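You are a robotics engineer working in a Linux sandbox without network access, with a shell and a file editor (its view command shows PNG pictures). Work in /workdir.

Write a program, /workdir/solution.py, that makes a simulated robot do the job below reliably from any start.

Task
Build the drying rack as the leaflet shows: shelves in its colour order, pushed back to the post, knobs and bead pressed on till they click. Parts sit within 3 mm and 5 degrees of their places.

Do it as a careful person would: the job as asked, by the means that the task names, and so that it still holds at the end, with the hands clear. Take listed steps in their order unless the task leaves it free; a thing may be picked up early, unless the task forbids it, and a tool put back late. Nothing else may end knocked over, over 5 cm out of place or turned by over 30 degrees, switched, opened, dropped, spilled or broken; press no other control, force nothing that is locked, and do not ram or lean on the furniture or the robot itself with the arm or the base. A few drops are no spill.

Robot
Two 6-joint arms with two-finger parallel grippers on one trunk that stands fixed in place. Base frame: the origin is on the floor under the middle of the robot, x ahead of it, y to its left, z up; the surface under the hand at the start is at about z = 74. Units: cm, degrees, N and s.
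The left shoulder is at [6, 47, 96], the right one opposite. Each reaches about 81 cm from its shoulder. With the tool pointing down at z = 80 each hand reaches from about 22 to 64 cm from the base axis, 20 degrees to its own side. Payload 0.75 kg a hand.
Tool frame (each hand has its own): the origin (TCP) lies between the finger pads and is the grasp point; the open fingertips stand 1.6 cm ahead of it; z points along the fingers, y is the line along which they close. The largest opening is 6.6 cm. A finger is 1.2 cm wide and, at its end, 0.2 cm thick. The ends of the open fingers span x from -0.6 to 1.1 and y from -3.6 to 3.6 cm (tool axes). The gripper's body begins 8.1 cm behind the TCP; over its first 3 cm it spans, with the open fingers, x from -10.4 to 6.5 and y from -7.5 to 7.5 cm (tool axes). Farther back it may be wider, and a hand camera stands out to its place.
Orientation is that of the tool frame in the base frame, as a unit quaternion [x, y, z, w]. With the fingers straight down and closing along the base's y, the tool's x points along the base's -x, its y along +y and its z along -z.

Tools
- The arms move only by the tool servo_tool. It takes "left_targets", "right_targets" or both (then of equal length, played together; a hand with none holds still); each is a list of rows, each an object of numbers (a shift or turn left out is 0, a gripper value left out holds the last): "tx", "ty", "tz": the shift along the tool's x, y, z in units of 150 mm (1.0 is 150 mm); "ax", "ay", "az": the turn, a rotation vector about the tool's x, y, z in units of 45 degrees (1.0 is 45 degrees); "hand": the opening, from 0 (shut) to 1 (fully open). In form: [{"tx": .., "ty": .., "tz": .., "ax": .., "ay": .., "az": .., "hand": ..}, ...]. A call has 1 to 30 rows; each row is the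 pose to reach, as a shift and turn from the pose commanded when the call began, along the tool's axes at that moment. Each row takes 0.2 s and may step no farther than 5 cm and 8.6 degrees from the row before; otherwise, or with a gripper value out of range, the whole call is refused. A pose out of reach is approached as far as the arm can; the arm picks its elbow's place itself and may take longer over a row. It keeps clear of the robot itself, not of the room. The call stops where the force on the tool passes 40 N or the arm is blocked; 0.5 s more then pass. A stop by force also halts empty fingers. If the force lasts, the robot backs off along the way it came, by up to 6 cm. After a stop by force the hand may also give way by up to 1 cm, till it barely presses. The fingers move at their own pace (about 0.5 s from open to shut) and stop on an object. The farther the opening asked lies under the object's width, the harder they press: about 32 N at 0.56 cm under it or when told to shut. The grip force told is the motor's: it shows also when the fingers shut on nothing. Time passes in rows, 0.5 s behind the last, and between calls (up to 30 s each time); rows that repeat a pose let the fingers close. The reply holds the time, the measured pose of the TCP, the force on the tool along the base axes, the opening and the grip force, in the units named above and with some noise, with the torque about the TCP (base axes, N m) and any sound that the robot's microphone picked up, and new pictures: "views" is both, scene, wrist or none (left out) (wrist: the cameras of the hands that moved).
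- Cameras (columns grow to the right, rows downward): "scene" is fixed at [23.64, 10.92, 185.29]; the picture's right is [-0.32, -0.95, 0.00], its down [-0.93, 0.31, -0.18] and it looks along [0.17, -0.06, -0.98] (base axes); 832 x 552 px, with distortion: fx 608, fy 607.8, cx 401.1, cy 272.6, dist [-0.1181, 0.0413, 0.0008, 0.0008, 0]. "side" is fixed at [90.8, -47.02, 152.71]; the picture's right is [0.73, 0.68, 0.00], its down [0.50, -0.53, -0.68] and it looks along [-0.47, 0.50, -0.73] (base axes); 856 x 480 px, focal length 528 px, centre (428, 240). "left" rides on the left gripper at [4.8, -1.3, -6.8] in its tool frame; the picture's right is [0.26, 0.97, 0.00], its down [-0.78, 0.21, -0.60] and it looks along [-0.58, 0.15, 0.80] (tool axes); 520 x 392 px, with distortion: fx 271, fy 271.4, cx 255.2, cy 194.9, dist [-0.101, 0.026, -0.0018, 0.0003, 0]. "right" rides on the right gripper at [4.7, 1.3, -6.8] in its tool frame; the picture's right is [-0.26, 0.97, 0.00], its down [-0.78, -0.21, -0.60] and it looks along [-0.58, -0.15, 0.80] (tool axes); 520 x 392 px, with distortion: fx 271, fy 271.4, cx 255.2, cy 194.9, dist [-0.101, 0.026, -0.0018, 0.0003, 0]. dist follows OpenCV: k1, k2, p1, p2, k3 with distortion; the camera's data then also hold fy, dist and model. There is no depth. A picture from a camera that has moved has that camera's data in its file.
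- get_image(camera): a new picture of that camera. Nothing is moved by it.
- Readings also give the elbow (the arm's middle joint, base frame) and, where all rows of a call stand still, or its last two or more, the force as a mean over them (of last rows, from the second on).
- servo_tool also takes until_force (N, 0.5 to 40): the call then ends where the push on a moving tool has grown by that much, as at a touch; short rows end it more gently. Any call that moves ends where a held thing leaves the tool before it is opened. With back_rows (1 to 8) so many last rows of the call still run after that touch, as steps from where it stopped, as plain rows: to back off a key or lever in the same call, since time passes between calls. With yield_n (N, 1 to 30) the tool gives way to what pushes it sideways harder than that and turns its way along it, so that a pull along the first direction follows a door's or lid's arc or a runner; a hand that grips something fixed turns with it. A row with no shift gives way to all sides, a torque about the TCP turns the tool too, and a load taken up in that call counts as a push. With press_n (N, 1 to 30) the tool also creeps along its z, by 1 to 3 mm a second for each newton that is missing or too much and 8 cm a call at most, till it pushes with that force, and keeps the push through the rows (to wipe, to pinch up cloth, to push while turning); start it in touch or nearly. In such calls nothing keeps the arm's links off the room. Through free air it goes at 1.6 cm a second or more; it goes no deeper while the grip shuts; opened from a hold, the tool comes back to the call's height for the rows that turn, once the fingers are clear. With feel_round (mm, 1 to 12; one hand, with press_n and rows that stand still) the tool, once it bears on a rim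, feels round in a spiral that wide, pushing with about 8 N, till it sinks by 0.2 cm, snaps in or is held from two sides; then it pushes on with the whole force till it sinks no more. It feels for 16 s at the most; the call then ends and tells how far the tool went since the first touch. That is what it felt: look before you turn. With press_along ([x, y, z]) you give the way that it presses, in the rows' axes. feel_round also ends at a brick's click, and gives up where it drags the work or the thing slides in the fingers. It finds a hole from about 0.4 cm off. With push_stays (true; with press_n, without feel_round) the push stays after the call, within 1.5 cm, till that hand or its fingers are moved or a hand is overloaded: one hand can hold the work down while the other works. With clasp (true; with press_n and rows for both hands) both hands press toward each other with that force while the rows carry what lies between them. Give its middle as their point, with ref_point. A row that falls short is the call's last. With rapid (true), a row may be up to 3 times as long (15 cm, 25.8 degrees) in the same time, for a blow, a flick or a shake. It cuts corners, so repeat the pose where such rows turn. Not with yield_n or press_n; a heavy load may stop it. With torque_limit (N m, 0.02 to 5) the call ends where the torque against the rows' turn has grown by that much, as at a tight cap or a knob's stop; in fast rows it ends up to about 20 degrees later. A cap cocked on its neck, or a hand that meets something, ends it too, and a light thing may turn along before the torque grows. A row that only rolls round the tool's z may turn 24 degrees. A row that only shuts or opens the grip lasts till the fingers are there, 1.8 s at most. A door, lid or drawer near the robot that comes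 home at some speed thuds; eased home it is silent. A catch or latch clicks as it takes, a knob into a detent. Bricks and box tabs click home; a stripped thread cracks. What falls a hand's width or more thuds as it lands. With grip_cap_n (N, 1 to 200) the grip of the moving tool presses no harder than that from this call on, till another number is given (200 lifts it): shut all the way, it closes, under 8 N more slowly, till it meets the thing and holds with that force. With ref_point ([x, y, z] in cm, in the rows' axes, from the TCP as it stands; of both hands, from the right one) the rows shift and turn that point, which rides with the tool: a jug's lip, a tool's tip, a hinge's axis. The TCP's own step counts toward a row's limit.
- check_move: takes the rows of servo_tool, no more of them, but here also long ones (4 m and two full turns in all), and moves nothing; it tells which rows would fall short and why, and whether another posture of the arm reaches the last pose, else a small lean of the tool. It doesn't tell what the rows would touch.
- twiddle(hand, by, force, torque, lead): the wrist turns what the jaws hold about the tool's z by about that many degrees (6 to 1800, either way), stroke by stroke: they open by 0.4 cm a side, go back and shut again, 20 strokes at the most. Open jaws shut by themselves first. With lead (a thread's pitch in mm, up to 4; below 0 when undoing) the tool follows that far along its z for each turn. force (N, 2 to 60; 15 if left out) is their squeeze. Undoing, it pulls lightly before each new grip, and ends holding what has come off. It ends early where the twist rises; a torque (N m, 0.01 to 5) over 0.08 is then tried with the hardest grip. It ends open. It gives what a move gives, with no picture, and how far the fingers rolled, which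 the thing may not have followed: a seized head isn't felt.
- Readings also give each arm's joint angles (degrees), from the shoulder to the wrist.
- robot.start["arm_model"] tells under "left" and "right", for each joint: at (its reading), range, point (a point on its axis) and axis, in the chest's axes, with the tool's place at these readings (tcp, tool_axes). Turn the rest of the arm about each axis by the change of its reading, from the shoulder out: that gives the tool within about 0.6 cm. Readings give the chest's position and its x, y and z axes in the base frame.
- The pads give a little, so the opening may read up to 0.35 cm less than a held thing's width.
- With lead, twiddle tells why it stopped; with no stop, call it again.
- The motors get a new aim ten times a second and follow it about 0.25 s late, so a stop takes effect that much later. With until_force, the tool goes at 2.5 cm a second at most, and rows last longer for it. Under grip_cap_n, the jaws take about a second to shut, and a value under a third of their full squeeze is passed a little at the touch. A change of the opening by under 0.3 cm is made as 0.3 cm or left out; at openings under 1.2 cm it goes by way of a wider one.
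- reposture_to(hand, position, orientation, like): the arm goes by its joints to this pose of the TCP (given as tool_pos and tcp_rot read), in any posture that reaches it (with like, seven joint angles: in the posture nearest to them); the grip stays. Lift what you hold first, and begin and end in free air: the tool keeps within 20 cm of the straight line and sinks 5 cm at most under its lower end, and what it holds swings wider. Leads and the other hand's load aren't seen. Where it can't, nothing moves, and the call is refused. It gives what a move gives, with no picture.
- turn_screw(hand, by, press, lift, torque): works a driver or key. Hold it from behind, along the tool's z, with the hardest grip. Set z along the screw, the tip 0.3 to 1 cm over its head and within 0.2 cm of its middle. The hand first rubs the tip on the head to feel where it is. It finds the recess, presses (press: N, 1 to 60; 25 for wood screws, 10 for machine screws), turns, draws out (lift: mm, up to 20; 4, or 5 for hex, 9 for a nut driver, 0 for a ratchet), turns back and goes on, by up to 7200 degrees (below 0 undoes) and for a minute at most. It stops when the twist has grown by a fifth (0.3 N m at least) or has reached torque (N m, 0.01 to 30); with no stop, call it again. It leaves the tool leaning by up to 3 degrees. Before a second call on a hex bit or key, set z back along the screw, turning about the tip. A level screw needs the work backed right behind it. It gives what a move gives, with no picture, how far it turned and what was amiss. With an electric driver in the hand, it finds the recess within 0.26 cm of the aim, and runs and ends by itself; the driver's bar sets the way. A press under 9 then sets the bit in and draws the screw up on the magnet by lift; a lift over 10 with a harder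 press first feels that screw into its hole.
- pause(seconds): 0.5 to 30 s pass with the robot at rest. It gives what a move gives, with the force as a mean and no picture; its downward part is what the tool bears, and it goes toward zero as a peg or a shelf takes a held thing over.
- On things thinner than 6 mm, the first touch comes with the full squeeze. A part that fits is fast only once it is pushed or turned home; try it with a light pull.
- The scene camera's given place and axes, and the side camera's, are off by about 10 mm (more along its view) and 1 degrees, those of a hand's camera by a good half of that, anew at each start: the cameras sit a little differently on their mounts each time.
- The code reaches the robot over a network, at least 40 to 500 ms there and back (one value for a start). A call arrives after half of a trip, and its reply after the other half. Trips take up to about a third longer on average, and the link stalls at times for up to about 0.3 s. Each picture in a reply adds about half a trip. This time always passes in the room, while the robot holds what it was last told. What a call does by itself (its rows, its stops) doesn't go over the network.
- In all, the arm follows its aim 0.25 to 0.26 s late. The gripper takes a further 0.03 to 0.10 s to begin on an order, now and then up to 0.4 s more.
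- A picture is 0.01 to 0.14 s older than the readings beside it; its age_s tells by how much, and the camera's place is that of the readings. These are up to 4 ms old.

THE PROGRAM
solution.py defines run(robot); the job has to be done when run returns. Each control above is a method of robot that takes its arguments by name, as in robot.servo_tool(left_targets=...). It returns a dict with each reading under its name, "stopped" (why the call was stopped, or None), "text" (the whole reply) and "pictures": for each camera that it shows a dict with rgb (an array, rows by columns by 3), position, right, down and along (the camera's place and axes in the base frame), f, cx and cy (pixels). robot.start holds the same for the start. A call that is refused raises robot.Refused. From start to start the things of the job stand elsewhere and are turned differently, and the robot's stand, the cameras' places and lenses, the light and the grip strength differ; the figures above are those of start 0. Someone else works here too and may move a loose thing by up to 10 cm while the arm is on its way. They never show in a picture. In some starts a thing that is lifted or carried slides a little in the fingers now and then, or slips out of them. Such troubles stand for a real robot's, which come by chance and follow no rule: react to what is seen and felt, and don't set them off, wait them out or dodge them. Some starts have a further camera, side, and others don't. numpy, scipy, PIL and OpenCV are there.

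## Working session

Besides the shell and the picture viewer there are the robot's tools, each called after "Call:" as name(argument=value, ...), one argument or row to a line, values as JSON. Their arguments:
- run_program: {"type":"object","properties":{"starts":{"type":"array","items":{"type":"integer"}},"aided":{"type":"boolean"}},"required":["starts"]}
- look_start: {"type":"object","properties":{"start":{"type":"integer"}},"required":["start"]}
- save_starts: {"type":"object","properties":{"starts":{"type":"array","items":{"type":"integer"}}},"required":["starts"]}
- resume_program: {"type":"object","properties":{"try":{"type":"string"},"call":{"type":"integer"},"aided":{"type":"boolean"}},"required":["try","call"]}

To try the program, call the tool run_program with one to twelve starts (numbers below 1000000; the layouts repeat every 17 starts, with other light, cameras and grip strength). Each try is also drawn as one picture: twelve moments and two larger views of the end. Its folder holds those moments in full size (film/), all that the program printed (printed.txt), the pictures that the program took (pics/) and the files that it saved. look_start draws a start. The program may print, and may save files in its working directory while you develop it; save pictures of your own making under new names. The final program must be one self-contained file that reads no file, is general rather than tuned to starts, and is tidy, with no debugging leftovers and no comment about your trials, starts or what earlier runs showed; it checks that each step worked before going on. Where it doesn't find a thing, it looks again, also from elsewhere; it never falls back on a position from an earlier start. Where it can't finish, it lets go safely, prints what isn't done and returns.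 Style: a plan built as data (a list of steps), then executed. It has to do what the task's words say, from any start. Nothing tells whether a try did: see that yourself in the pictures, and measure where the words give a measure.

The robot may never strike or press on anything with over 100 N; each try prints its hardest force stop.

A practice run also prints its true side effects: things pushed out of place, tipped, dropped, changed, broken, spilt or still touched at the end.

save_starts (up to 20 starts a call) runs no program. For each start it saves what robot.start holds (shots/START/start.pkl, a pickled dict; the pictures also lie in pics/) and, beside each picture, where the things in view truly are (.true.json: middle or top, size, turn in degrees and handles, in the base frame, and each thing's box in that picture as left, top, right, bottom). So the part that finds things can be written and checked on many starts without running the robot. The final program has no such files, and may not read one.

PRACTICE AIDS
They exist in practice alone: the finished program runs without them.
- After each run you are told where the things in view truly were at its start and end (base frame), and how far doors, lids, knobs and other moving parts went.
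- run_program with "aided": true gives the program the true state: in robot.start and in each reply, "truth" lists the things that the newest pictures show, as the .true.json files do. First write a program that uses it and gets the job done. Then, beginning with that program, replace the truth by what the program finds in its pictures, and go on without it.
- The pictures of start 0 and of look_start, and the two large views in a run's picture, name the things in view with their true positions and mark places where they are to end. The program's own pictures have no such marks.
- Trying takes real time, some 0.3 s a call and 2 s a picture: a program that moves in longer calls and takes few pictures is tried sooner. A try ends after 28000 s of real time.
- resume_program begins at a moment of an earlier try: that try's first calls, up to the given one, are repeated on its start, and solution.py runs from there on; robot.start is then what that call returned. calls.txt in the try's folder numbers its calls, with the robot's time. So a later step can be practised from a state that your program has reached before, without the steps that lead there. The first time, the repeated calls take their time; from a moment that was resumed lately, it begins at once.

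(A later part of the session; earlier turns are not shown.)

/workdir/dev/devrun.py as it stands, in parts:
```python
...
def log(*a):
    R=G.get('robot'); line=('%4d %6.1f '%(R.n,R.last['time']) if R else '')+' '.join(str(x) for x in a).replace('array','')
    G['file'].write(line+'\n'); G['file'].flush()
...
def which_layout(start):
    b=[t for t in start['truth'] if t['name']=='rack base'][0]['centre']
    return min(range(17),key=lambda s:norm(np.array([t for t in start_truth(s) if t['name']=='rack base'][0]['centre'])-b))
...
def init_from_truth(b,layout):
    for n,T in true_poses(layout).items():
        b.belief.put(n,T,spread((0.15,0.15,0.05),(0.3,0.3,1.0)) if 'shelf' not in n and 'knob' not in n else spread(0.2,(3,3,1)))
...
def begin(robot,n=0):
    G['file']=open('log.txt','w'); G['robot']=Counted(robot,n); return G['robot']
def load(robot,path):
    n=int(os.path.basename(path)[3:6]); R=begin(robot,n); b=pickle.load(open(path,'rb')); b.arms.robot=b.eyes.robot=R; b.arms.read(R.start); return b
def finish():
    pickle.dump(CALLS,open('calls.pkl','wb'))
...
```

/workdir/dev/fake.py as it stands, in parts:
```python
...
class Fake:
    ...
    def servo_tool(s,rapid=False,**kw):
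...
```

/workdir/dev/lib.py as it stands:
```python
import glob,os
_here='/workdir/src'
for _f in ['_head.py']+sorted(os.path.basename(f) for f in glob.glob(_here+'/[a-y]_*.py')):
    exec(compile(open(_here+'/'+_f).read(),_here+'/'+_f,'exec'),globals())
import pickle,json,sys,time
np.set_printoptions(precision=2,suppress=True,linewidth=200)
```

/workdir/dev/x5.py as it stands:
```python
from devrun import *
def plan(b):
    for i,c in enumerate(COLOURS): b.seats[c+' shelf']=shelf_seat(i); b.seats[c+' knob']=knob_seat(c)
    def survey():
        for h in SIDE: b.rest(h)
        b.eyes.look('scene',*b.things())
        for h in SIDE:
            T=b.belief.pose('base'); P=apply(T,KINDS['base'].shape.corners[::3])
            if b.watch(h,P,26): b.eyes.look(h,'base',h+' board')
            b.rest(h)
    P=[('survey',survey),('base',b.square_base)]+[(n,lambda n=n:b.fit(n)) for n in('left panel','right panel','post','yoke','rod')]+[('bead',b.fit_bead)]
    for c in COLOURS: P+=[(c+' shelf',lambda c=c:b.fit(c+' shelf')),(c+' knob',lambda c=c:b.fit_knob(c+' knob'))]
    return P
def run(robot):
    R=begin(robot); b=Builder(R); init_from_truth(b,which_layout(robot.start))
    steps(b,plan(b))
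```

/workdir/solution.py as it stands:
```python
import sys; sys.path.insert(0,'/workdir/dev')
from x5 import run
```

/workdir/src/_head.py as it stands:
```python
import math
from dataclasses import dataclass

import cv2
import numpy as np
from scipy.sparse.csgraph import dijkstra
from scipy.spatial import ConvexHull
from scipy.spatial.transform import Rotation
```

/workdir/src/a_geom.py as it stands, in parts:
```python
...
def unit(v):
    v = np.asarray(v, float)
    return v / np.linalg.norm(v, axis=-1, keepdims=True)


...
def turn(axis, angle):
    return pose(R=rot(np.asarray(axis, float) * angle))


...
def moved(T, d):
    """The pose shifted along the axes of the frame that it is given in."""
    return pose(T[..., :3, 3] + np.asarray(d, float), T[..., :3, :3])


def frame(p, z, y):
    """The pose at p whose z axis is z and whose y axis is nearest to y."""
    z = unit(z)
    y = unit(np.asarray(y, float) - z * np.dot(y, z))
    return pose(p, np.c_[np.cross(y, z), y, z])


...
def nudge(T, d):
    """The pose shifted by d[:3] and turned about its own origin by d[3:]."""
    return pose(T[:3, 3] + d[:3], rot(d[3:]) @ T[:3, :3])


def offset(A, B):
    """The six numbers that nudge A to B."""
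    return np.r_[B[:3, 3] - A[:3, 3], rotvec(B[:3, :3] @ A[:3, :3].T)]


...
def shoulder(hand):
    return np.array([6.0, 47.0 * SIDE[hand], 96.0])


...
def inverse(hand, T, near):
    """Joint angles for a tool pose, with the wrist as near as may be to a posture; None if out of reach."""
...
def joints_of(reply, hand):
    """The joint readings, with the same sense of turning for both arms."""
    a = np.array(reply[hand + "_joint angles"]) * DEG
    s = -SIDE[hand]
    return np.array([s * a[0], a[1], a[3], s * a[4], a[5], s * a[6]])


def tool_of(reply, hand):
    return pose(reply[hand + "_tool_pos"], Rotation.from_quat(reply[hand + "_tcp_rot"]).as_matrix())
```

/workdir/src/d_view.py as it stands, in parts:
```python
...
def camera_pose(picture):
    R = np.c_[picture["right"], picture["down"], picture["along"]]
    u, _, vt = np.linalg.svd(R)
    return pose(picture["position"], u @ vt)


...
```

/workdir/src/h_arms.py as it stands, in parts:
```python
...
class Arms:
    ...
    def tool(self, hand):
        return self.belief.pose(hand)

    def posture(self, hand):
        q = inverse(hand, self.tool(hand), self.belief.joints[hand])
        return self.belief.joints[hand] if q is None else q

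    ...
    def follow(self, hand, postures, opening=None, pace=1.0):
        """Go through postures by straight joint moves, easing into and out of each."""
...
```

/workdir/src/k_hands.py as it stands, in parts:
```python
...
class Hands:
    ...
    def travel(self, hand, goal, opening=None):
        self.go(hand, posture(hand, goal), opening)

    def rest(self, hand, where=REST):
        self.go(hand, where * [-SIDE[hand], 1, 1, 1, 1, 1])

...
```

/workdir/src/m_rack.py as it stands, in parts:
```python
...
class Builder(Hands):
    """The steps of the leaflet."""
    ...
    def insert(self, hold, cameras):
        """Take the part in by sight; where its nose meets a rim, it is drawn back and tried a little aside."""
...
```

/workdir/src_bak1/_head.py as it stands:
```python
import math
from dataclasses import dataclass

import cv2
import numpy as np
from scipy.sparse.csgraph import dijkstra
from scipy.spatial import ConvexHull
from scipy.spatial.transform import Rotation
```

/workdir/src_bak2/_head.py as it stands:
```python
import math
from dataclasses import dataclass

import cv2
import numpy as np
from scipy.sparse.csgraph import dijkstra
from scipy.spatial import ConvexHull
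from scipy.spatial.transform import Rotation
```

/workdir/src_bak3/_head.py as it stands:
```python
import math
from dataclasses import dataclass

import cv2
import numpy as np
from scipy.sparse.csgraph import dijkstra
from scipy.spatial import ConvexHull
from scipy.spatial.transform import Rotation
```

```bash
cd /workdir/dev; cat > x11.py <<'E'
from devrun import *
def run(robot):
    R=begin(robot); b=Builder(R); lay=which_layout(robot.start); init_from_truth(b,lay); A=b.arms
    hand='right'; b.rest('left')
    xy=np.array([42,-12,93.]) if lay==9 else np.array([49,-3,92.])
    out=unit((xy-shoulder(hand))*[1,1,0]); tang=np.cross(EZ,out)
    goal=frame(xy,-EZ*math.cos(.35)+out*math.sin(.35),tang)@turn(EZ,0.3)
    b.travel(hand,goal); log('q',A.posture(hand)/DEG)
    def send(v,w,n=1):
        Rm=tool_of(R.last,hand)[:3,:3]; rows=[dict(zip(("tx","ty","tz","ax","ay","az"),map(float,np.r_[Rm.T@v/15,Rm.T@w/45]*(k+1)/n))) for k in range(n)]
        a=tool_of(R.last,hand); qa=inverse(hand,a,joints_of(R.last,hand)); r=R.servo_tool(**{hand+'_targets':rows}); T=tool_of(r,hand)
        return offset(a,T)*U,(inverse(hand,T,qa)-qa)/DEG
    Z=np.zeros(3)
    for name,v,w,big,small in(('t',unit([1,.35,-.5]),Z,3.5,0.02),('r',Z,unit([1,.5,.3]),7,0.05),('z',EZ,Z,4,0.02)):
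        log(name,*send(v*big,w*big,6))
        for k in range(45):
            d,dq=send(v*small,w*small)
            if np.abs(d[:3]).max()>0.015 or np.abs(d[3:]).max()>0.1: log(' ',k,d,dq,R.last[hand+'_tool_pos'])
    finish()
E
cd ..; printf "import sys; sys.path.insert(0,'/workdir/dev')\nfrom x11 import run\n" > solution.py
```

```text
(no output)
```

Call:
run_program(
  starts=[9,15],
  aided=true,
)

```text
start 9: the program ran to its end; ended at 119 s after 140 calls; force stops 0; side effects: none; picture: runs/022_start9/film.png
truly, at the start (base frame, cm): rack base middle [41.2, -5.2, 75.0], turned 16.0 degrees; side panel middle [49.0, 38.1, 85.4], turned -90.0 degrees; side panel middle [49.0, -44.1, 85.4], turned 90.0 degrees; stop post middle [45.5, 14.5, 82.1], turned -90.0 degrees; yoke middle [51.8, -30.0, 76.0], turned -90.0 degrees; handle rod middle [52.1, 22.9, 76.1], turned 0.0 degrees; slatted shelf middle [32.2, 18.7, 75.5], turned -90.0 degrees; slatted shelf middle [31.5, -40.8, 75.5], turned -166.0 degrees; slatted shelf middle [31.5, 39.2, 75.5], turned -159.0 degrees; slatted shelf middle [32.2, -24.7, 75.5], turned -90.0 degrees; end bead middle [45.2, -20.5, 75.7], turned -180.0 degrees; shelf knob middle [48.1, 29.5, 75.5], turned 117.0 degrees; shelf knob middle [43.1, -27.6, 75.5], turned -152.0 degrees; shelf knob middle [56.3, 12.9, 75.2], turned -53.0 degrees; shelf knob middle [43.1, -48.7, 74.9], turned -56.0 degrees; rack board middle [39.0, -32.0, 75.1], turned -90.0 degrees
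truly, at the end (base frame, cm): rack base middle [41.2, -5.2, 75.0], turned 16.0 degrees; side panel middle [49.0, 38.1, 85.4], turned -90.0 degrees; side panel middle [49.0, -44.1, 85.4], turned 90.0 degrees; stop post middle [45.5, 14.5, 82.1], turned -90.0 degrees; yoke middle [51.8, -30.0, 76.0], turned -90.0 degrees; handle rod middle [52.1, 22.9, 76.1], turned 0.0 degrees; slatted shelf middle [32.2, 18.7, 75.5], turned -90.0 degrees; slatted shelf middle [31.5, -40.8, 75.5], turned -166.0 degrees; slatted shelf middle [31.5, 39.2, 75.5], turned -159.0 degrees; slatted shelf middle [32.2, -24.7, 75.5], turned -90.0 degrees; end bead middle [45.2, -20.5, 75.7], turned -180.0 degrees; shelf knob middle [48.1, 29.5, 75.5], turned 117.0 degrees; shelf knob middle [43.1, -27.6, 75.5], turned -152.0 degrees; shelf knob middle [56.3, 12.9, 75.2], turned -53.0 degrees; shelf knob middle [43.1, -48.7, 74.9], turned -56.0 degrees; rack board middle [39.0, -32.0, 75.1], turned -90.0 degrees

start 15: the program ran to its end; ended at 121 s after 140 calls; force stops 0; side effects: none; picture: runs/022_start15/film.png
truly, at the start (base frame, cm): rack base middle [49.6, -3.4, 75.0], turned -90.0 degrees; side panel middle [49.0, 38.1, 85.4], turned -90.0 degrees; side panel middle [49.0, -44.1, 85.4], turned 90.0 degrees; stop post middle [45.5, 14.5, 82.1], turned -90.0 degrees; yoke middle [51.8, -30.0, 76.0], turned -90.0 degrees; handle rod middle [52.1, 22.9, 76.1], turned 0.0 degrees; slatted shelf middle [32.2, 18.7, 75.5], turned -90.0 degrees; slatted shelf middle [32.2, -39.3, 75.5], turned -90.0 degrees; slatted shelf middle [31.0, 40.8, 75.5], turned 169.0 degrees; slatted shelf middle [32.2, -24.7, 75.5], turned -90.0 degrees; end bead middle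 [45.1, -20.5, 75.7], turned -180.0 degrees; shelf knob middle [46.1, 18.3, 75.5], turned 0.0 degrees; shelf knob middle [34.8, -13.0, 74.9], turned -35.0 degrees; shelf knob middle [58.1, 26.2, 74.9], turned 79.0 degrees; shelf knob middle [45.0, -36.0, 75.5], turned 90.0 degrees; rack board middle [39.0, 26.0, 75.1], turned -90.0 degrees
truly, at the end (base frame, cm): rack base middle [49.6, -3.4, 75.0], turned -90.0 degrees; side panel middle [49.0, 38.1, 85.4], turned -90.0 degrees; side panel middle [49.0, -44.1, 85.4], turned 90.0 degrees; stop post middle [45.5, 14.5, 82.1], turned -90.0 degrees; yoke middle [51.8, -30.0, 76.0], turned -90.0 degrees; handle rod middle [52.1, 22.9, 76.1], turned 0.0 degrees; slatted shelf middle [32.2, 18.7, 75.5], turned -90.0 degrees; slatted shelf middle [32.2, -39.3, 75.5], turned -90.0 degrees; slatted shelf middle [31.0, 40.8, 75.5], turned 169.0 degrees; slatted shelf middle [32.2, -24.7, 75.5], turned -90.0 degrees; end bead middle [45.1, -20.5, 75.7], turned -180.0 degrees; shelf knob middle [46.1, 18.3, 75.5], turned 0.0 degrees; shelf knob middle [34.8, -13.0, 74.9], turned -35.0 degrees; shelf knob middle [58.1, 26.2, 74.9], turned 79.0 degrees; shelf knob middle [45.0, -36.0, 75.5], turned 90.0 degrees; leaflet middle [77.3, -7.4, 87.3], turned -95.0 degrees
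```

```bash
cd /workdir; cat runs/022*/log.txt | cut -c12-170
```

```text
 q [45.78 43.83 52.52  0.14 64.68 17.1 ]
 t [ 2.99  1.25 -1.47  0.08 -0.35  0.11] [ -1.21  10.25 -16.45   0.25   5.9   -1.38]
   0 [0.02 0.02 0.01 0.   0.   0.  ] [ 0.    0.13 -0.26 -0.    0.14  0.  ] [51.81, -1.69, 89.82]
   1 [0.08 0.02 0.   0.   0.   0.  ] [-0.04  0.32 -0.63  0.01  0.3  -0.04] [51.89, -1.67, 89.82]
   5 [ 0.05  0.02 -0.09  0.    0.    0.  ] [-0.02  0.23 -0.27  0.01  0.04 -0.02] [51.94, -1.65, 89.73]
   12 [0.06 0.03 0.04 0.   0.   0.  ] [-0.02  0.31 -0.67  0.01  0.36 -0.02] [52.01, -1.62, 89.77]
   19 [ 0.09  0.04 -0.1   0.    0.    0.  ] [-0.03  0.44 -0.67  0.01  0.23 -0.03] [52.1, -1.57, 89.67]
   25 [0.07 0.04 0.03 0.   0.   0.  ] [-0.02  0.4  -0.83  0.01  0.43 -0.02] [52.17, -1.53, 89.7]
   29 [ 0.    0.   -0.03  0.    0.    0.  ] [ 0.   -0.    0.06  0.   -0.06 -0.  ] [52.17, -1.53, 89.67]
   31 [ 0.06  0.03 -0.1   0.    0.    0.  ] [-0.02  0.32 -0.43  0.01  0.11 -0.02] [52.23, -1.5, 89.57]
   39 [0.09 0.04 0.03 0.   0.   0.  ] [-0.03  0.5  -1.03  0.01  0.53 -0.03] [52.32, -1.46, 89.6]
   41 [0.   0.   0.02 0.   0.   0.  ] [ 0.    0.   -0.05 -0.    0.04  0.  ] [52.32, -1.46, 89.62]
   43 [ 0.06  0.04 -0.15 -0.03  0.11  0.01] [-0.03  0.55 -0.81  0.07  0.35 -0.04] [52.38, -1.42, 89.47]
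 r [-0.17 -0.07 -2.36  4.66  4.26  1.71] [-2.16 -0.69  6.18  7.84 -5.25 -4.61]
   0 [ 0.01  0.01  0.02  0.2   0.18 -0.07] [-0.08  0.04 -0.1   0.28  0.06 -0.02] [52.22, -1.48, 87.13]
   1 [0.   0.   0.   0.11 0.03 0.01] [-0.03 -0.07  0.15  0.13 -0.13 -0.08] [52.22, -1.48, 87.13]
   7 [-0.01  0.01  0.02  0.16  0.28  0.06] [-0.09  0.14 -0.31  0.34  0.29 -0.13] [52.21, -1.47, 87.15]
   13 [ 0.   -0.08 -0.05  0.3  -0.16 -0.09] [-0.09 -0.68  1.49  0.2  -1.12 -0.2 ] [52.21, -1.54, 87.1]
   14 [ 0.    0.02 -0.01  0.    0.    0.  ] [ 0.01  0.06 -0.1  -0.01  0.03  0.02] [52.21, -1.52, 87.09]
   16 [-0.07 -0.06 -0.02  0.14  0.21  0.41] [-0.12 -0.2   0.43  0.45 -0.07 -0.62] [52.14, -1.58, 87.07]
   17 [ 0.   -0.01 -0.01 -0.04  0.09  0.13] [-0.03  0.13 -0.25  0.07  0.24 -0.13] [52.14, -1.59, 87.06]
   28 [ 0.06  0.09  0.03  0.71  0.07 -0.02] [-0.16 -0.12  0.34  0.69 -0.6  -0.31] [52.2, -1.5, 87.1]
   29 [-0.05 -0.05  0.23 -0.18  0.17  0.13] [-0.01 -0.   -0.49 -0.03  0.76 -0.  ] [52.15, -1.55, 87.33]
   34 [ 0.07  0.13 -0.07  0.41 -0.24 -0.01] [ 0.   -0.    0.25  0.2  -0.69 -0.13] [52.22, -1.42, 87.27]
   38 [ 0.03 -0.12 -0.13  0.28  0.32 -0.03] [-0.24 -0.13  0.53  0.54 -0.3  -0.32] [52.25, -1.54, 87.13]
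   39 [ 0.01  0.01  0.    0.03 -0.11 -0.02] [ 0.02 -0.08  0.17 -0.05 -0.19  0.  ] [52.26, -1.53, 87.13]
   42 [-0.05 -0.07 -0.1  -0.17  0.19  0.02] [-0.02  0.02  0.1   0.    0.14 -0.02] [52.21, -1.6, 87.03]
   43 [0.   0.   0.02 0.   0.   0.  ] [ 0.   -0.01 -0.03 -0.    0.03  0.01] [52.21, -1.6, 87.05]
 z [-0.12  0.    3.8   0.15  0.23  0.31] [-0.04 -0.55 -6.17 -0.1   6.74  1.03]
   0 [ 0.    0.03  0.17  0.03 -0.11 -0.02] [ 0.04 -0.04 -0.24 -0.08  0.16  0.09] [52.09, -1.57, 91.02]
   2 [0.02 0.   0.24 0.   0.   0.  ] [-0.01  0.14 -0.74 -0.03  0.58  0.1 ] [52.11, -1.57, 91.26]
   3 [ 0.05  0.02  0.17  0.17 -0.19 -0.02] [-0.02 -0.13 -0.02  0.   -0.1  -0.01] [52.16, -1.55, 91.43]
   7 [-0.01 -0.01  0.19  0.    0.    0.  ] [-0.   -0.01 -0.34 -0.02  0.34  0.07] [52.16, -1.56, 91.62]
   11 [ 0.05 -0.06  0.02 -0.1  -0.01 -0.12] [-0.04  0.06 -0.17 -0.12  0.15  0.11] [52.21, -1.62, 91.64]
   12 [0.01 0.   0.11 0.1  0.01 0.12] [-0.05  0.02 -0.23  0.13  0.18 -0.13] [52.22, -1.62, 91.75]
   14 [-0.02  0.03  0.11  0.    0.    0.  ] [ 0.04  0.07 -0.35 -0.03  0.27  0.09] [52.2, -1.59, 91.86]
   17 [ 0.06 -0.06  0.04  0.    0.    0.  ] [-0.08  0.05 -0.17  0.02  0.14 -0.06] [52.26, -1.65, 91.9]
   18 [ 0.01  0.    0.11  0.04 -0.09 -0.13] [ 0.02 -0.14  0.07 -0.08 -0.06  0.14] [52.27, -1.65, 92.01]
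   20 [ 0.02  0.03  0.3   0.27 -0.21  0.24] [-0.04 -0.21 -0.08  0.16  0.01 -0.28] [52.29, -1.62, 92.31]
   24 [-0.02 -0.01  0.02 -0.12  0.1  -0.1 ] [ 0.03  0.15 -0.36 -0.09  0.34  0.2 ] [52.28, -1.63, 92.34]
   25 [ 0.08  0.06  0.55  0.35 -0.39 -0.02] [-0.01 -0.14 -0.66 -0.01  0.27  0.07] [52.36, -1.57, 92.89]
   29 [ 0.01 -0.02  0.    0.    0.    0.  ] [-0.02 -0.03  0.07  0.01 -0.03 -0.03] [52.38, -1.6, 92.89]
   33 [-0.01 -0.03  0.04 -0.16  0.09 -0.02] [ 0.    0.21 -0.52 -0.09  0.48  0.12] [52.37, -1.63, 92.93]
   37 [ 0.06 -0.01  0.54  0.34 -0.41  0.09] [-0.05 -0.45 -0.04  0.04 -0.01 -0.15] [52.43, -1.64, 93.47]
   40 [ 0.05  0.01  0.45  0.18 -0.17 -0.13] [-0.02  0.06 -0.92 -0.05  0.58  0.24] [52.48, -1.63, 93.93]
   41 [ 0.02  0.03  0.1   0.16 -0.09  0.02] [-0.01 -0.06 -0.03  0.07 -0.08 -0.04] [52.5, -1.6, 94.03]
   43 [-0.04 -0.03 -0.02 -0.15  0.06  0.11] [ 0.01  0.03 -0.06 -0.04  0.19 -0.08] [52.46, -1.63, 94.01]
 q [44.15 19.79 91.7   0.08 49.45 17.25]
 t [ 2.48  0.94 -1.73 -0.08  0.05  0.48] [-1.36  5.63 -5.55  0.76  0.03 -2.24]
   0 [ 0.08 -0.03 -0.06 -0.12 -0.01 -0.04] [-0.05  0.15 -0.14 -0.12  0.07  0.04] [44.59, -11.08, 90.54]
   1 [ 0.07 -0.01  0.02  0.02  0.01 -0.11] [-0.06  0.06 -0.15  0.    0.08  0.05] [44.66, -11.09, 90.56]
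   6 [ 0.03  0.01 -0.09  0.    0.    0.  ] [-0.02  0.12 -0.01  0.01 -0.11 -0.02] [44.69, -11.08, 90.47]
   11 [ 0.01  0.02 -0.11 -0.04  0.1   0.12] [-0.02  0.17 -0.08  0.11  0.01 -0.19] [44.7, -11.06, 90.36]
   13 [ 0.1   0.06  0.    0.04 -0.1  -0.12] [ 0.    0.15 -0.23 -0.1  -0.03  0.17] [44.8, -11.0, 90.36]
   21 [0.04 0.03 0.01 0.   0.   0.  ] [-0.01  0.08 -0.16  0.    0.08 -0.01] [44.84, -10.97, 90.37]
   22 [0.03 0.07 0.02 0.   0.   0.  ] [ 0.04  0.11 -0.23 -0.02  0.12  0.05] [44.87, -10.9, 90.39]
   27 [ 0.01  0.01 -0.08  0.    0.    0.  ] [ 0.    0.08  0.03  0.   -0.11 -0.  ] [44.88, -10.89, 90.31]
   33 [0.04 0.04 0.02 0.   0.   0.  ] [ 0.    0.09 -0.19 -0.    0.1   0.01] [44.92, -10.85, 90.33]
   34 [0.05 0.04 0.03 0.   0.   0.  ] [-0.01  0.09 -0.22  0.    0.13 -0.  ] [44.97, -10.81, 90.36]
   41 [ 0.02  0.01 -0.09  0.    0.    0.  ] [-0.01  0.1   0.01  0.   -0.12 -0.01] [44.99, -10.8, 90.27]
   44 [0.03 0.03 0.01 0.   0.   0.  ] [ 0.    0.07 -0.14 -0.    0.07  0.  ] [45.02, -10.77, 90.28]
 r [ 0.22  0.16 -0.19  5.88  3.26  1.92] [-2.94  0.13  0.88 10.56 -1.7  -9.52]
   0 [ 0.    0.03  0.02  0.01  0.02 -0.11] [ 0.04  0.01 -0.06 -0.05  0.03  0.18] [45.24, -10.58, 90.11]
   7 [ 0.03 -0.01  0.01  0.    0.    0.  ] [-0.03  0.02 -0.06  0.01  0.04 -0.03] [45.27, -10.59, 90.11]
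   9 [ 0.08 -0.04 -0.03  0.58 -0.    0.19] [-0.3  -0.06  0.3   0.88 -0.47 -0.99] [45.35, -10.63, 90.08]
   16 [-0.03  0.12  0.03  0.27  0.3   0.08] [-0.03  0.13 -0.24  0.52  0.23 -0.29] [45.32, -10.52, 90.11]
   18 [ 0.   -0.01  0.   -0.11 -0.03 -0.01] [ 0.03  0.01 -0.03 -0.16  0.06  0.13] [45.32, -10.53, 90.11]
   23 [-0.02  0.03  0.01  0.11  0.03  0.01] [ 0.   -0.02  0.03  0.15 -0.05 -0.08] [45.3, -10.5, 90.12]
   24 [-0.05  0.06  0.01  0.32  0.18  0.09] [-0.06 -0.02  0.06  0.54 -0.05 -0.39] [45.25, -10.44, 90.13]
   25 [ 0.02 -0.02  0.    0.    0.    0.  ] [-0.03  0.01 -0.01  0.01  0.01 -0.04] [45.27, -10.46, 90.13]
   28 [ 0.02 -0.02  0.    0.    0.    0.  ] [-0.03  0.01 -0.01  0.01  0.01 -0.04] [45.29, -10.48, 90.13]
   32 [ 0.04 -0.03  0.03  0.42  0.09  0.16] [-0.24 -0.06  0.14  0.72 -0.14 -0.77] [45.33, -10.51, 90.16]
   40 [0.03 0.01 0.04 0.32 0.18 0.09] [-0.17  0.02 -0.05  0.57  0.06 -0.5 ] [45.36, -10.5, 90.19]
   41 [-0.04 -0.03 -0.05 -0.11 -0.03 -0.01] [ 0.04 -0.04  0.14 -0.14 -0.08  0.1 ] [45.32, -10.53, 90.14]
   44 [ 0.   -0.07 -0.06 -0.04  0.09  0.13] [-0.1   0.03  0.06  0.12  0.07 -0.28] [45.32, -10.6, 90.08]
 z [-0.35 -0.2   2.15 -1.26  1.59  0.11] [ 0.05 -1.16 -2.93 -1.16  5.95  1.82]
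   0 [-0.01 -0.01  0.08  0.03 -0.11 -0.02] [ 0.02 -0.14  0.08 -0.06 -0.06  0.05] [44.96, -10.81, 92.31]
   4 [0.04 0.03 0.15 0.   0.   0.  ] [-0.    0.   -0.3  -0.05  0.29  0.08] [45.0, -10.78, 92.46]
   5 [-0.01  0.    0.   -0.03  0.11  0.02] [-0.01  0.04 -0.09  0.04  0.15 -0.01] [44.99, -10.78, 92.46]
   8 [ 0.01  0.    0.    0.03 -0.11 -0.02] [ 0.01 -0.04  0.09 -0.04 -0.15  0.01] [45.0, -10.78, 92.46]
   11 [-0.03 -0.02  0.03 -0.03  0.11  0.02] [-0.02 -0.03 -0.03  0.04  0.17 -0.01] [44.97, -10.8, 92.49]
   18 [ 0.06 -0.08  0.12  0.01  0.02 -0.11] [-0.12 -0.09 -0.09 -0.01  0.19  0.04] [45.03, -10.88, 92.61]
   19 [ 0.06  0.05  0.12  0.02 -0.13  0.09] [ 0.02  0.02 -0.26 -0.07  0.14 -0.02] [45.09, -10.83, 92.73]
   21 [-0.02 -0.01  0.01 -0.03  0.11  0.02] [-0.02  0.01 -0.06  0.04  0.15 -0.01] [45.07, -10.84, 92.74]
   26 [ 0.08  0.04  0.21  0.03 -0.11 -0.02] [-0.   -0.02 -0.37 -0.11  0.27  0.11] [45.15, -10.79, 92.95]
   28 [ 0.07 -0.04  0.02  0.01  0.02 -0.11] [-0.09  0.04 -0.1   0.    0.06  0.04] [45.23, -10.83, 92.97]
   29 [ 0.05 -0.04  0.02  0.21  0.04  0.13] [-0.17 -0.02  0.03  0.34 -0.03 -0.44] [45.28, -10.87, 92.99]
   31 [-0.05 -0.02 -0.03 -0.16  0.19  0.02] [ 0.02  0.06 -0.1  -0.06  0.28  0.08] [45.22, -10.89, 92.96]
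   37 [ 0.01 -0.01  0.05  0.    0.    0.  ] [-0.02 -0.03 -0.06 -0.01  0.08  0.  ] [45.23, -10.9, 93.01]
   38 [ 0.01 -0.02  0.03 -0.03  0.11  0.02] [-0.05  0.03 -0.13  0.04  0.21 -0.03] [45.24, -10.92, 93.04]
   40 [ 0.01 -0.02  0.01  0.04 -0.09 -0.13] [ 0.   -0.09  0.14 -0.05 -0.17  0.11] [45.25, -10.94, 93.05]
   42 [-0.02 -0.02  0.11 -0.01 -0.02  0.11] [-0.01 -0.11 -0.04 -0.    0.17 -0.09] [45.23, -10.96, 93.17]
```

```bash
cd /workdir/dev; cat > x11.py <<'E'
from devrun import *
def run(robot):
    R=begin(robot); b=Builder(R); lay=which_layout(robot.start); init_from_truth(b,lay); A=b.arms
    hand='left'
    goal=frame((38,47,108),-EZ,EY)
    A.follow(hand,[A.posture(hand),posture(hand,moved(A.tool(hand),EZ*5)),posture(hand,goal)]); log('q',A.posture(hand)/DEG)
    cum=np.zeros(6); Rc=[tool_of(R.last,hand)[:3,:3]]
    def send(v,w,n=1,**kw):
        Rm=Rc[0]; rows=[dict(zip(("tx","ty","tz","ax","ay","az"),map(float,np.r_[Rm.T@v/15,Rm.T@w/45]*(k+1)/n))) for k in range(n)]
        Rc[0]=rot(w*DEG)@Rm; cum[:]+=np.r_[v,w]
        a=tool_of(R.last,hand); r=R.servo_tool(**{hand+'_targets':rows},**kw); T=tool_of(r,hand)
        return offset(a,T)*U
    Z=np.zeros(3)
    if lay==9: todo=(('x',EX,Z,3,0.0125,40),('x2',EX,Z,1.037,0.0125,24),('z',-EZ,Z,4,0.0125,40),('y',-EY,Z,2,0.0125,40))
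    else: todo=(('roll',Z,EZ,5,0.03,50),('roll2',Z,EZ,2.17,0.03,30),('pitch',Z,EY,7,0.03,50),('side',Z,EX,7,0.03,40))
    for name,v,w,big,small,count in todo:
        log(name,send(v*big,w*big,6))
        for k in range(count):
            d=send(v*small,w*small)
            if np.abs(d[:3]).max()>0.015 or np.abs(d[3:]).max()>0.05: log(' ',k,cum,d,R.last[hand+'_tool_pos'],R.last[hand+'_joint angles'])
    finish()
E
```

```text
(no output)
```

Call:
run_program(
  starts=[9,15],
  aided=true,
)

```text
start 9: the program ran to its end; ended at 127 s after 149 calls; force stops 0; side effects: none; picture: runs/023_start9/film.png
truly, at the start (base frame, cm): rack base middle [41.2, -5.2, 75.0], turned 16.0 degrees; side panel middle [49.0, 38.1, 85.4], turned -90.0 degrees; side panel middle [49.0, -44.1, 85.4], turned 90.0 degrees; stop post middle [45.5, 14.5, 82.1], turned -90.0 degrees; yoke middle [51.8, -30.0, 76.0], turned -90.0 degrees; handle rod middle [52.1, 22.9, 76.1], turned 0.0 degrees; slatted shelf middle [32.2, 18.7, 75.5], turned -90.0 degrees; slatted shelf middle [31.5, -40.8, 75.5], turned -166.0 degrees; slatted shelf middle [31.5, 39.2, 75.5], turned -159.0 degrees; slatted shelf middle [32.2, -24.7, 75.5], turned -90.0 degrees; end bead middle [45.2, -20.5, 75.7], turned -180.0 degrees; shelf knob middle [48.1, 29.5, 75.5], turned 117.0 degrees; shelf knob middle [43.1, -27.6, 75.5], turned -152.0 degrees; shelf knob middle [56.3, 12.9, 75.2], turned -53.0 degrees; shelf knob middle [43.1, -48.7, 74.9], turned -56.0 degrees; rack board middle [39.0, -32.0, 75.1], turned -90.0 degrees
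truly, at the end (base frame, cm): rack base middle [41.2, -5.2, 75.0], turned 16.0 degrees; side panel middle [49.0, 38.1, 85.4], turned -90.0 degrees; side panel middle [49.0, -44.1, 85.4], turned 90.0 degrees; stop post middle [45.5, 14.5, 82.1], turned -90.0 degrees; yoke middle [51.8, -30.0, 76.0], turned -90.0 degrees; handle rod middle [52.1, 22.9, 76.1], turned 0.0 degrees; slatted shelf middle [32.2, 18.7, 75.5], turned -90.0 degrees; slatted shelf middle [31.5, -40.8, 75.5], turned -166.0 degrees; slatted shelf middle [31.5, 39.2, 75.5], turned -159.0 degrees; slatted shelf middle [32.2, -24.7, 75.5], turned -90.0 degrees; end bead middle [45.2, -20.5, 75.7], turned -180.0 degrees; shelf knob middle [48.1, 29.5, 75.5], turned 117.0 degrees; shelf knob middle [43.1, -27.6, 75.5], turned -152.0 degrees; shelf knob middle [56.3, 12.9, 75.2], turned -53.0 degrees; shelf knob middle [43.1, -48.7, 74.9], turned -56.0 degrees; rack board middle [39.0, -32.0, 75.1], turned -90.0 degrees

start 15: the program ran to its end; ended at 151 s after 175 calls; force stops 0; side effects: none; picture: runs/023_start15/film.png
truly, at the start (base frame, cm): rack base middle [49.6, -3.4, 75.0], turned -90.0 degrees; side panel middle [49.0, 38.1, 85.4], turned -90.0 degrees; side panel middle [49.0, -44.1, 85.4], turned 90.0 degrees; stop post middle [45.5, 14.5, 82.1], turned -90.0 degrees; yoke middle [51.8, -30.0, 76.0], turned -90.0 degrees; handle rod middle [52.1, 22.9, 76.1], turned 0.0 degrees; slatted shelf middle [32.2, 18.7, 75.5], turned -90.0 degrees; slatted shelf middle [32.2, -39.3, 75.5], turned -90.0 degrees; slatted shelf middle [31.0, 40.8, 75.5], turned 169.0 degrees; slatted shelf middle [32.2, -24.7, 75.5], turned -90.0 degrees; end bead middle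 [45.1, -20.5, 75.7], turned -180.0 degrees; shelf knob middle [46.1, 18.3, 75.5], turned 0.0 degrees; shelf knob middle [34.8, -13.0, 74.9], turned -35.0 degrees; shelf knob middle [58.1, 26.2, 74.9], turned 79.0 degrees; shelf knob middle [45.0, -36.0, 75.5], turned 90.0 degrees; rack board middle [39.0, 26.0, 75.1], turned -90.0 degrees
truly, at the end (base frame, cm): rack base middle [49.6, -3.4, 75.0], turned -90.0 degrees; side panel middle [49.0, 38.1, 85.4], turned -90.0 degrees; side panel middle [49.0, -44.1, 85.4], turned 90.0 degrees; stop post middle [45.5, 14.5, 82.1], turned -90.0 degrees; yoke middle [51.8, -30.0, 76.0], turned -90.0 degrees; handle rod middle [52.1, 22.9, 76.1], turned 0.0 degrees; slatted shelf middle [32.2, 18.7, 75.5], turned -90.0 degrees; slatted shelf middle [32.2, -39.3, 75.5], turned -90.0 degrees; slatted shelf middle [31.0, 40.8, 75.5], turned 169.0 degrees; slatted shelf middle [32.2, -24.7, 75.5], turned -90.0 degrees; end bead middle [45.1, -20.5, 75.7], turned -180.0 degrees; shelf knob middle [46.1, 18.3, 75.5], turned 0.0 degrees; shelf knob middle [34.8, -13.0, 74.9], turned -35.0 degrees; shelf knob middle [58.1, 26.2, 74.9], turned 79.0 degrees; shelf knob middle [45.0, -36.0, 75.5], turned 90.0 degrees; rack board middle [39.0, -32.0, 75.1], turned -90.0 degrees
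```

```bash
cd /workdir; cat runs/023*/log.txt | cut -c12-190
```

```text
 q [ 0.59 -7.53 95.1  -0.92 92.55  0.78]
 roll [-0.04  0.16 -0.03 -0.11 -0.07  5.27]
   0 [0.   0.   0.   0.   0.   5.03] [-0.01  0.    0.    0.11  0.01 -0.  ] [37.9, 47.17, 107.8] [-0.9, -7.5, 0.0, 95.1, 1.0, 92.5, 4.1]
   13 [0.   0.   0.   0.   0.   5.42] [ 0.02 -0.01  0.01 -0.12  0.11  0.23] [37.92, 47.16, 107.81] [-0.9, -7.6, 0.0, 95.1, 1.0, 92.5, 4.4]
   14 [0.   0.   0.   0.   0.   5.45] [ 0.    0.    0.01  0.01 -0.11  0.  ] [37.92, 47.16, 107.82] [-0.9, -7.6, 0.0, 95.1, 1.0, 92.5, 4.4]
   27 [0.   0.   0.   0.   0.   5.84] [-0.02  0.02  0.    0.    0.    0.11] [37.9, 47.18, 107.82] [-1.0, -7.6, 0.0, 95.1, 1.1, 92.5, 4.4]
   28 [0.   0.   0.   0.   0.   5.87] [ 0.    0.    0.   -0.11 -0.    0.23] [37.9, 47.18, 107.82] [-1.0, -7.6, 0.0, 95.1, 1.1, 92.5, 4.6]
   40 [0.   0.   0.   0.   0.   6.23] [0.   0.   0.   0.34 0.13 0.34] [37.9, 47.19, 107.82] [-0.9, -7.6, 0.0, 95.1, 0.9, 92.5, 5.2]
   43 [0.   0.   0.   0.   0.   6.32] [ 0.04 -0.01 -0.01 -0.11 -0.12  0.23] [37.94, 47.18, 107.81] [-0.9, -7.6, 0.0, 95.2, 0.9, 92.4, 5.3]
   44 [0.   0.   0.   0.   0.   6.35] [ 0.   -0.03  0.   -0.12 -0.01  0.12] [37.94, 47.15, 107.81] [-0.9, -7.6, 0.0, 95.2, 1.0, 92.4, 5.4]
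   46 [0.   0.   0.   0.   0.   6.41] [-0.02  0.    0.    0.    0.    0.  ] [37.92, 47.15, 107.81] [-0.9, -7.6, 0.0, 95.2, 1.0, 92.4, 5.4]
 roll2 [ 0.01  0.01  0.02 -0.12  0.01  2.07]
   11 [0.   0.   0.   0.   0.   9.03] [ 0.    0.06  0.    0.12 -0.1   0.46] [37.91, 47.21, 107.83] [-1.0, -7.6, 0.0, 95.2, 1.0, 92.4, 7.8]
   12 [0.   0.   0.   0.   0.   9.06] [-0.05  0.    0.    0.1   0.24 -0.  ] [37.86, 47.21, 107.83] [-1.0, -7.6, 0.0, 95.2, 1.0, 92.6, 7.8]
   16 [0.   0.   0.   0.   0.   9.18] [ 0.02 -0.01  0.02 -0.11 -0.12  0.23] [37.88, 47.2, 107.85] [-1.0, -7.7, 0.0, 95.2, 1.0, 92.5, 8.1]
   17 [0.   0.   0.   0.   0.   9.21] [0.   0.   0.04 0.   0.   0.  ] [37.88, 47.2, 107.89] [-1.0, -7.7, 0.0, 95.2, 1.0, 92.5, 8.1]
   22 [0.   0.   0.   0.   0.   9.36] [ 0.04  0.   -0.01  0.    0.    0.  ] [37.92, 47.2, 107.88] [-1.0, -7.7, 0.0, 95.2, 1.0, 92.4, 8.1]
   29 [0.   0.   0.   0.   0.   9.57] [ 0.   -0.04  0.   -0.11 -0.12  0.23] [37.92, 47.16, 107.88] [-1.0, -7.7, 0.0, 95.2, 1.1, 92.4, 8.3]
 pitch [-0.43  0.01  0.49  0.1   5.88  0.07]
   0 [0.   0.   0.   0.   7.03 9.57] [ 0.01  0.01  0.01 -0.01  0.11 -0.  ] [37.5, 47.18, 108.38] [-1.0, -4.5, 0.0, 91.0, 1.0, 99.4, 8.5]
   11 [0.   0.   0.   0.   7.36 9.57] [-0.05  0.    0.    0.07  0.58 -0.01] [37.45, 47.18, 108.38] [-1.0, -4.2, 0.0, 90.7, 1.0, 99.9, 8.5]
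   15 [0.   0.   0.   0.   7.48 9.57] [0.03 0.   0.   0.   0.   0.  ] [37.49, 47.18, 108.38] [-1.0, -4.2, 0.0, 90.6, 1.0, 100.0, 8.5]
   31 [0.   0.   0.   0.   7.96 9.57] [-0.04  0.   -0.01 -0.05  0.57 -0.  ] [37.46, 47.18, 108.37] [-1.0, -3.8, 0.0, 90.3, 1.0, 100.5, 8.5]
   41 [0.   0.   0.   0.   8.26 9.57] [ 0.02  0.   -0.01 -0.01  0.11 -0.  ] [37.48, 47.18, 108.36] [-1.0, -3.8, 0.0, 90.2, 1.0, 100.6, 8.5]
   46 [0.   0.   0.   0.   8.41 9.57] [ 0.    0.    0.    0.01 -0.11  0.  ] [37.48, 47.18, 108.36] [-1.0, -3.8, 0.0, 90.2, 1.0, 100.6, 8.5]
 side [0.05 0.06 0.04 6.77 0.46 0.18]
   15 [0.   0.   0.   7.48 8.5  9.57] [-0.04 -0.05  0.    0.44  0.16 -0.13] [37.49, 47.2, 108.41] [3.2, -3.2, 0.0, 89.8, -5.8, 101.4, 12.4]
   31 [0.   0.   0.   7.96 8.5  9.57] [ 0.01 -0.03  0.04  0.46  0.05 -0.02] [37.5, 47.16, 108.45] [3.6, -3.2, 0.0, 89.8, -6.3, 101.4, 12.7]
 q [ 0.78 -7.26 94.76 -1.03 92.86  0.85]
 x [ 2.48  0.08  0.61 -0.   -1.49  0.01]
   0 [3.01 0.   0.   0.   0.   0.  ] [ 0.02  0.05 -0.03  0.    0.    0.  ] [40.51, 47.21, 108.44] [-0.9, -3.3, 0.0, 89.2, 1.0, 93.0, -1.0]
   1 [3.03 0.   0.   0.   0.   0.  ] [0.03 0.   0.   0.   0.   0.  ] [40.54, 47.21, 108.44] [-0.9, -3.3, 0.0, 89.2, 1.0, 93.0, -1.0]
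   2 [3.04 0.   0.   0.   0.   0.  ] [ 0.05 -0.02  0.03  0.    0.    0.  ] [40.59, 47.19, 108.47] [-0.9, -3.2, 0.0, 89.1, 1.0, 93.0, -1.0]
   3 [3.05 0.   0.   0.   0.   0.  ] [0.03 0.   0.   0.   0.   0.  ] [40.62, 47.19, 108.47] [-0.9, -3.1, 0.0, 89.0, 1.0, 93.0, -1.0]
   6 [3.09 0.   0.   0.   0.   0.  ] [ 0.03  0.02 -0.02  0.    0.    0.  ] [40.65, 47.21, 108.45] [-0.9, -3.1, 0.0, 89.0, 1.0, 93.0, -1.0]
   12 [3.16 0.   0.   0.   0.   0.  ] [ 0.03  0.   -0.01  0.    0.    0.  ] [40.69, 47.21, 108.44] [-0.9, -3.0, 0.0, 88.9, 1.0, 93.0, -1.0]
   19 [3.25 0.   0.   0.   0.   0.  ] [ 0.04 -0.01  0.07  0.    0.    0.  ] [40.73, 47.2, 108.51] [-0.9, -2.9, 0.0, 88.6, 1.0, 93.2, -1.0]
   22 [3.29 0.   0.   0.   0.   0.  ] [ 0.02  0.   -0.03  0.    0.    0.  ] [40.75, 47.2, 108.49] [-0.9, -2.8, 0.0, 88.6, 1.0, 93.2, -1.0]
   27 [3.35 0.   0.   0.   0.   0.  ] [ 0.01  0.   -0.02  0.    0.11 -0.  ] [40.77, 47.2, 108.47] [-0.9, -2.8, 0.0, 88.6, 1.0, 93.2, -1.0]
   31 [3.4 0.  0.  0.  0.  0. ] [ 0.08  0.01 -0.02  0.    0.    0.  ] [40.85, 47.21, 108.45] [-0.9, -2.6, 0.0, 88.4, 1.0, 93.2, -1.0]
   33 [3.43 0.   0.   0.   0.   0.  ] [ 0.01 -0.01  0.08 -0.   -0.11  0.  ] [40.86, 47.2, 108.53] [-0.9, -2.6, 0.0, 88.3, 1.0, 93.3, -1.0]
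 x2 [ 1.11  0.01 -0.05  0.    0.    0.  ]
   0 [4.55 0.   0.   0.   0.   0.  ] [0.02 0.   0.   0.   0.   0.  ] [42.0, 47.21, 108.48] [-0.9, -0.4, 0.0, 85.8, 1.0, 93.6, -1.0]
   6 [4.62 0.   0.   0.   0.   0.  ] [-0.02 -0.02  0.06  0.    0.11 -0.  ] [41.98, 47.19, 108.54] [-0.9, -0.4, 0.0, 85.7, 1.0, 93.7, -1.0]
   10 [4.67 0.   0.   0.   0.   0.  ] [ 0.11  0.01 -0.02  0.    0.    0.  ] [42.09, 47.2, 108.52] [-0.9, -0.2, 0.0, 85.5, 1.0, 93.7, -1.0]
   13 [4.71 0.   0.   0.   0.   0.  ] [ 0.02  0.   -0.01  0.    0.    0.  ] [42.11, 47.2, 108.51] [-0.9, -0.2, 0.0, 85.5, 1.0, 93.7, -1.0]
   16 [4.75 0.   0.   0.   0.   0.  ] [ 0.01  0.   -0.02  0.    0.    0.  ] [42.12, 47.2, 108.49] [-0.9, -0.2, 0.0, 85.5, 1.0, 93.7, -1.0]
 z [ 0.3  -0.02 -3.53 -0.   -0.34  0.  ]
   0 [ 4.84  0.   -4.01  0.    0.    0.  ] [ 0.01  0.   -0.02  0.    0.    0.  ] [42.43, 47.18, 104.95] [-0.8, 0.0, 0.0, 92.0, 1.0, 86.6, -1.0]
   1 [ 4.84  0.   -4.03  0.    0.    0.  ] [-0.02 -0.01 -0.16  0.    0.11 -0.  ] [42.41, 47.17, 104.79] [-0.8, 0.0, 0.0, 92.4, 1.0, 86.4, -1.0]
   16 [ 4.84  0.   -4.21  0.    0.    0.  ] [ 0.06  0.   -0.01 -0.   -0.11  0.  ] [42.47, 47.17, 104.76] [-0.8, 0.1, 0.0, 92.4, 1.0, 86.2, -1.0]
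   24 [ 4.84  0.   -4.31  0.    0.    0.  ] [-0.01  0.01 -0.1  -0.   -0.11  0.  ] [42.46, 47.18, 104.65] [-0.8, 0.1, 0.0, 92.6, 1.0, 86.0, -1.0]
   32 [ 4.84  0.   -4.41  0.    0.    0.  ] [ 0.01 -0.01 -0.04  0.    0.11 -0.  ] [42.47, 47.17, 104.61] [-0.8, 0.1, 0.0, 92.6, 1.0, 86.0, -1.0]
   33 [ 4.84  0.   -4.43  0.    0.    0.  ] [ 0.01  0.01 -0.05  0.    0.11 -0.  ] [42.48, 47.18, 104.56] [-0.8, 0.2, 0.0, 92.6, 1.0, 86.0, -1.0]
   36 [ 4.84  0.   -4.46  0.    0.    0.  ] [-0.04  0.01 -0.12  0.    0.    0.  ] [42.44, 47.19, 104.44] [-0.8, 0.2, 0.0, 92.8, 1.0, 85.8, -1.0]
 y [-0.04 -1.88 -0.05  0.    0.11 -0.  ]
   1 [ 4.84 -2.03 -4.5   0.    0.    0.  ] [ 0.   -0.05  0.    0.    0.    0.  ] [42.39, 45.26, 104.38] [2.2, 0.2, 0.0, 92.9, 1.0, 85.8, 2.0]
   2 [ 4.84 -2.04 -4.5   0.    0.    0.  ] [ 0.05 -0.07  0.02 -0.11 -0.11 -0.  ] [42.44, 45.19, 104.4] [2.3, 0.2, 0.0, 92.9, 1.0, 85.6, 2.0]
   8 [ 4.84 -2.11 -4.5   0.    0.    0.  ] [ 0.   -0.05  0.    0.    0.    0.  ] [42.44, 45.14, 104.4] [2.4, 0.2, 0.0, 92.9, 1.0, 85.6, 2.1]
   14 [ 4.84 -2.19 -4.5   0.    0.    0.  ] [-0.01 -0.05 -0.01  0.    0.    0.  ] [42.43, 45.09, 104.38] [2.4, 0.2, 0.0, 92.9, 1.0, 85.6, 2.2]
   18 [ 4.84 -2.24 -4.5   0.    0.    0.  ] [-0.01 -0.05  0.    0.    0.    0.  ] [42.42, 45.04, 104.38] [2.5, 0.2, 0.0, 92.9, 1.0, 85.6, 2.3]
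   23 [ 4.84 -2.3  -4.5   0.    0.    0.  ] [-0.01 -0.03 -0.02  0.    0.    0.  ] [42.41, 45.01, 104.36] [2.6, 0.2, 0.0, 92.9, 1.0, 85.6, 2.4]
   26 [ 4.84 -2.34 -4.5   0.    0.    0.  ] [ 0.   -0.05  0.    0.    0.    0.  ] [42.41, 44.96, 104.36] [2.7, 0.2, 0.0, 92.9, 1.0, 85.6, 2.5]
   29 [ 4.84 -2.38 -4.5   0.    0.    0.  ] [ 0.   -0.06  0.04  0.    0.    0.  ] [42.41, 44.9, 104.4] [2.8, 0.2, 0.0, 92.9, 1.0, 85.6, 2.6]
   32 [ 4.84 -2.41 -4.5   0.    0.    0.  ] [ 0.   -0.03  0.    0.    0.    0.  ] [42.41, 44.87, 104.4] [2.8, 0.2, 0.0, 92.9, 1.0, 85.6, 2.6]
   33 [ 4.84 -2.43 -4.5   0.    0.    0.  ] [ 0.02 -0.03  0.    0.    0.    0.  ] [42.43, 44.84, 104.4] [2.9, 0.2, 0.0, 92.9, 1.0, 85.6, 2.6]
```

```bash
cd /workdir; ls runs/021_start6/pics | head -5; cat runs/021_start6/pics/$(ls runs/021_start6/pics | grep left.json | sed -n 5p); python - <<'E'
import sys; sys.path.insert(0,'dev')
from lib import *
st=pickle.load(open('shots/6/start.pkl','rb')); p=st['pictures']['left']; print({k:v for k,v in p.items() if k!='rgb'})
E
```

```text
000_left.json
000_left.png
000_right.json
000_right.png
000_scene.json
{"position": [54.34, 34.86, 104.72], "right": [0.2114, -0.9709, 0.113], "down": [-0.9671, -0.191, 0.1681], "along": [-0.1416, -0.1449, -0.9793], "f": 271.0, "cx": 255.2, "cy": 194.9, "fy": 271.4, "dist": [-0.101, 0.026, -0.0018, 0.0003, 0], "model": "radial", "age_s": 0.082}{'position': array([ 23.96,   3.4 , 115.24]), 'right': array([-0.26,  0.97,  0.01]), 'down': array([0.78, 0.2 , 0.59]), 'along': array([ 0.57,  0.16, -0.81]), 'f': 271.0, 'cx': 255.2, 'cy': 194.9, 'fy': 271.4, 'dist': array([-0.1 ,  0.03, -0.  ,  0.  ,  0.  ]), 'model': 'radial', 'age_s': 0.078}
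```

```bash
cd /workdir; cat > dev/s2.py <<'E'
from lib import *
for run in('021_start6','021_start9'):
  C=pickle.load(open(f'/workdir/runs/{run}/calls.pkl','rb'))
  for hand in SIDE:
    fs=sorted(glob.glob(f'/workdir/runs/{run}/pics/*_{hand}.json'))
    P={int(os.path.basename(f)[:3]):camera_pose(json.load(open(f))) for f in fs}
    rd={}; last=None
    for n,k,kw,r in C:
        if k=='servo_tool': last=r
        elif kw['camera']==hand and last is not None: rd[n]=last
    keys=sorted(P)[1:]; calls=sorted(rd)
    if len(keys)!=len(calls): print(len(keys),len(calls),keys[:5],calls[:5])
    pairs=[(P[k],rd[c]) for k,c in zip(keys,calls)]
    M=[inv(T)@tool_of(r,hand) for T,r in pairs]; M0=nudge(M[0],np.median([offset(M[0],m) for m in M],0))
    Q=np.array([inverse(hand,T@M0,joints_of(r,hand)) for T,r in pairs])/DEG
    print(run,hand,len(Q),'sd tool-vs-picture',np.std([offset(M0,m) for m in M],0)*[10,10,10,57.3,57.3,57.3])
    steps=np.linspace(0.04,0.2,16001)
    for j in range(6):
        x=np.unique(Q[:,j].round(2)); a=np.abs(np.exp(2j*np.pi*x[:,None]/steps).mean(0)); print('  joint',j,'period %.4f coherence %.2f'%(steps[a.argmax()],a.max()),len(x))
E
python dev/s2.py
```

```text
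021_start6 left 151 sd tool-vs-picture [0.15 0.15 0.18 0.07 0.05 0.05]
  joint 0 period 0.0601 coherence 0.26 126
  joint 1 period 0.0581 coherence 0.25 115
  joint 2 period 0.0859 coherence 0.24 128
  joint 3 period 0.0924 coherence 0.23 124
  joint 4 period 0.0818 coherence 0.24 125
  joint 5 period 0.0454 coherence 0.26 126
021_start6 right 130 sd tool-vs-picture [0.14 0.16 0.13 0.07 0.05 0.05]
  joint 0 period 0.1592 coherence 0.35 62
  joint 1 period 0.0756 coherence 0.33 63
  joint 2 period 0.1731 coherence 0.39 63
  joint 3 period 0.0537 coherence 0.38 57
  joint 4 period 0.1457 coherence 0.37 61
  joint 5 period 0.1191 coherence 0.41 63
021_start9 left 48 sd tool-vs-picture [0.12 0.15 0.17 0.05 0.04 0.03]
  joint 0 period 0.1297 coherence 0.41 39
  joint 1 period 0.0601 coherence 0.44 40
  joint 2 period 0.0545 coherence 0.43 43
  joint 3 period 0.0607 coherence 0.44 40
  joint 4 period 0.1869 coherence 0.49 43
  joint 5 period 0.0757 coherence 0.45 43
021_start9 right 44 sd tool-vs-picture [0.2  0.09 0.13 0.03 0.04 0.02]
  joint 0 period 0.1230 coherence 0.77 15
  joint 1 period 0.1169 coherence 0.67 18
  joint 2 period 0.0695 coherence 0.54 21
  joint 3 period 0.0440 coherence 0.70 16
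  joint 4 period 0.1708 coherence 0.70 17
  joint 5 period 0.0787 coherence 0.66 18
```

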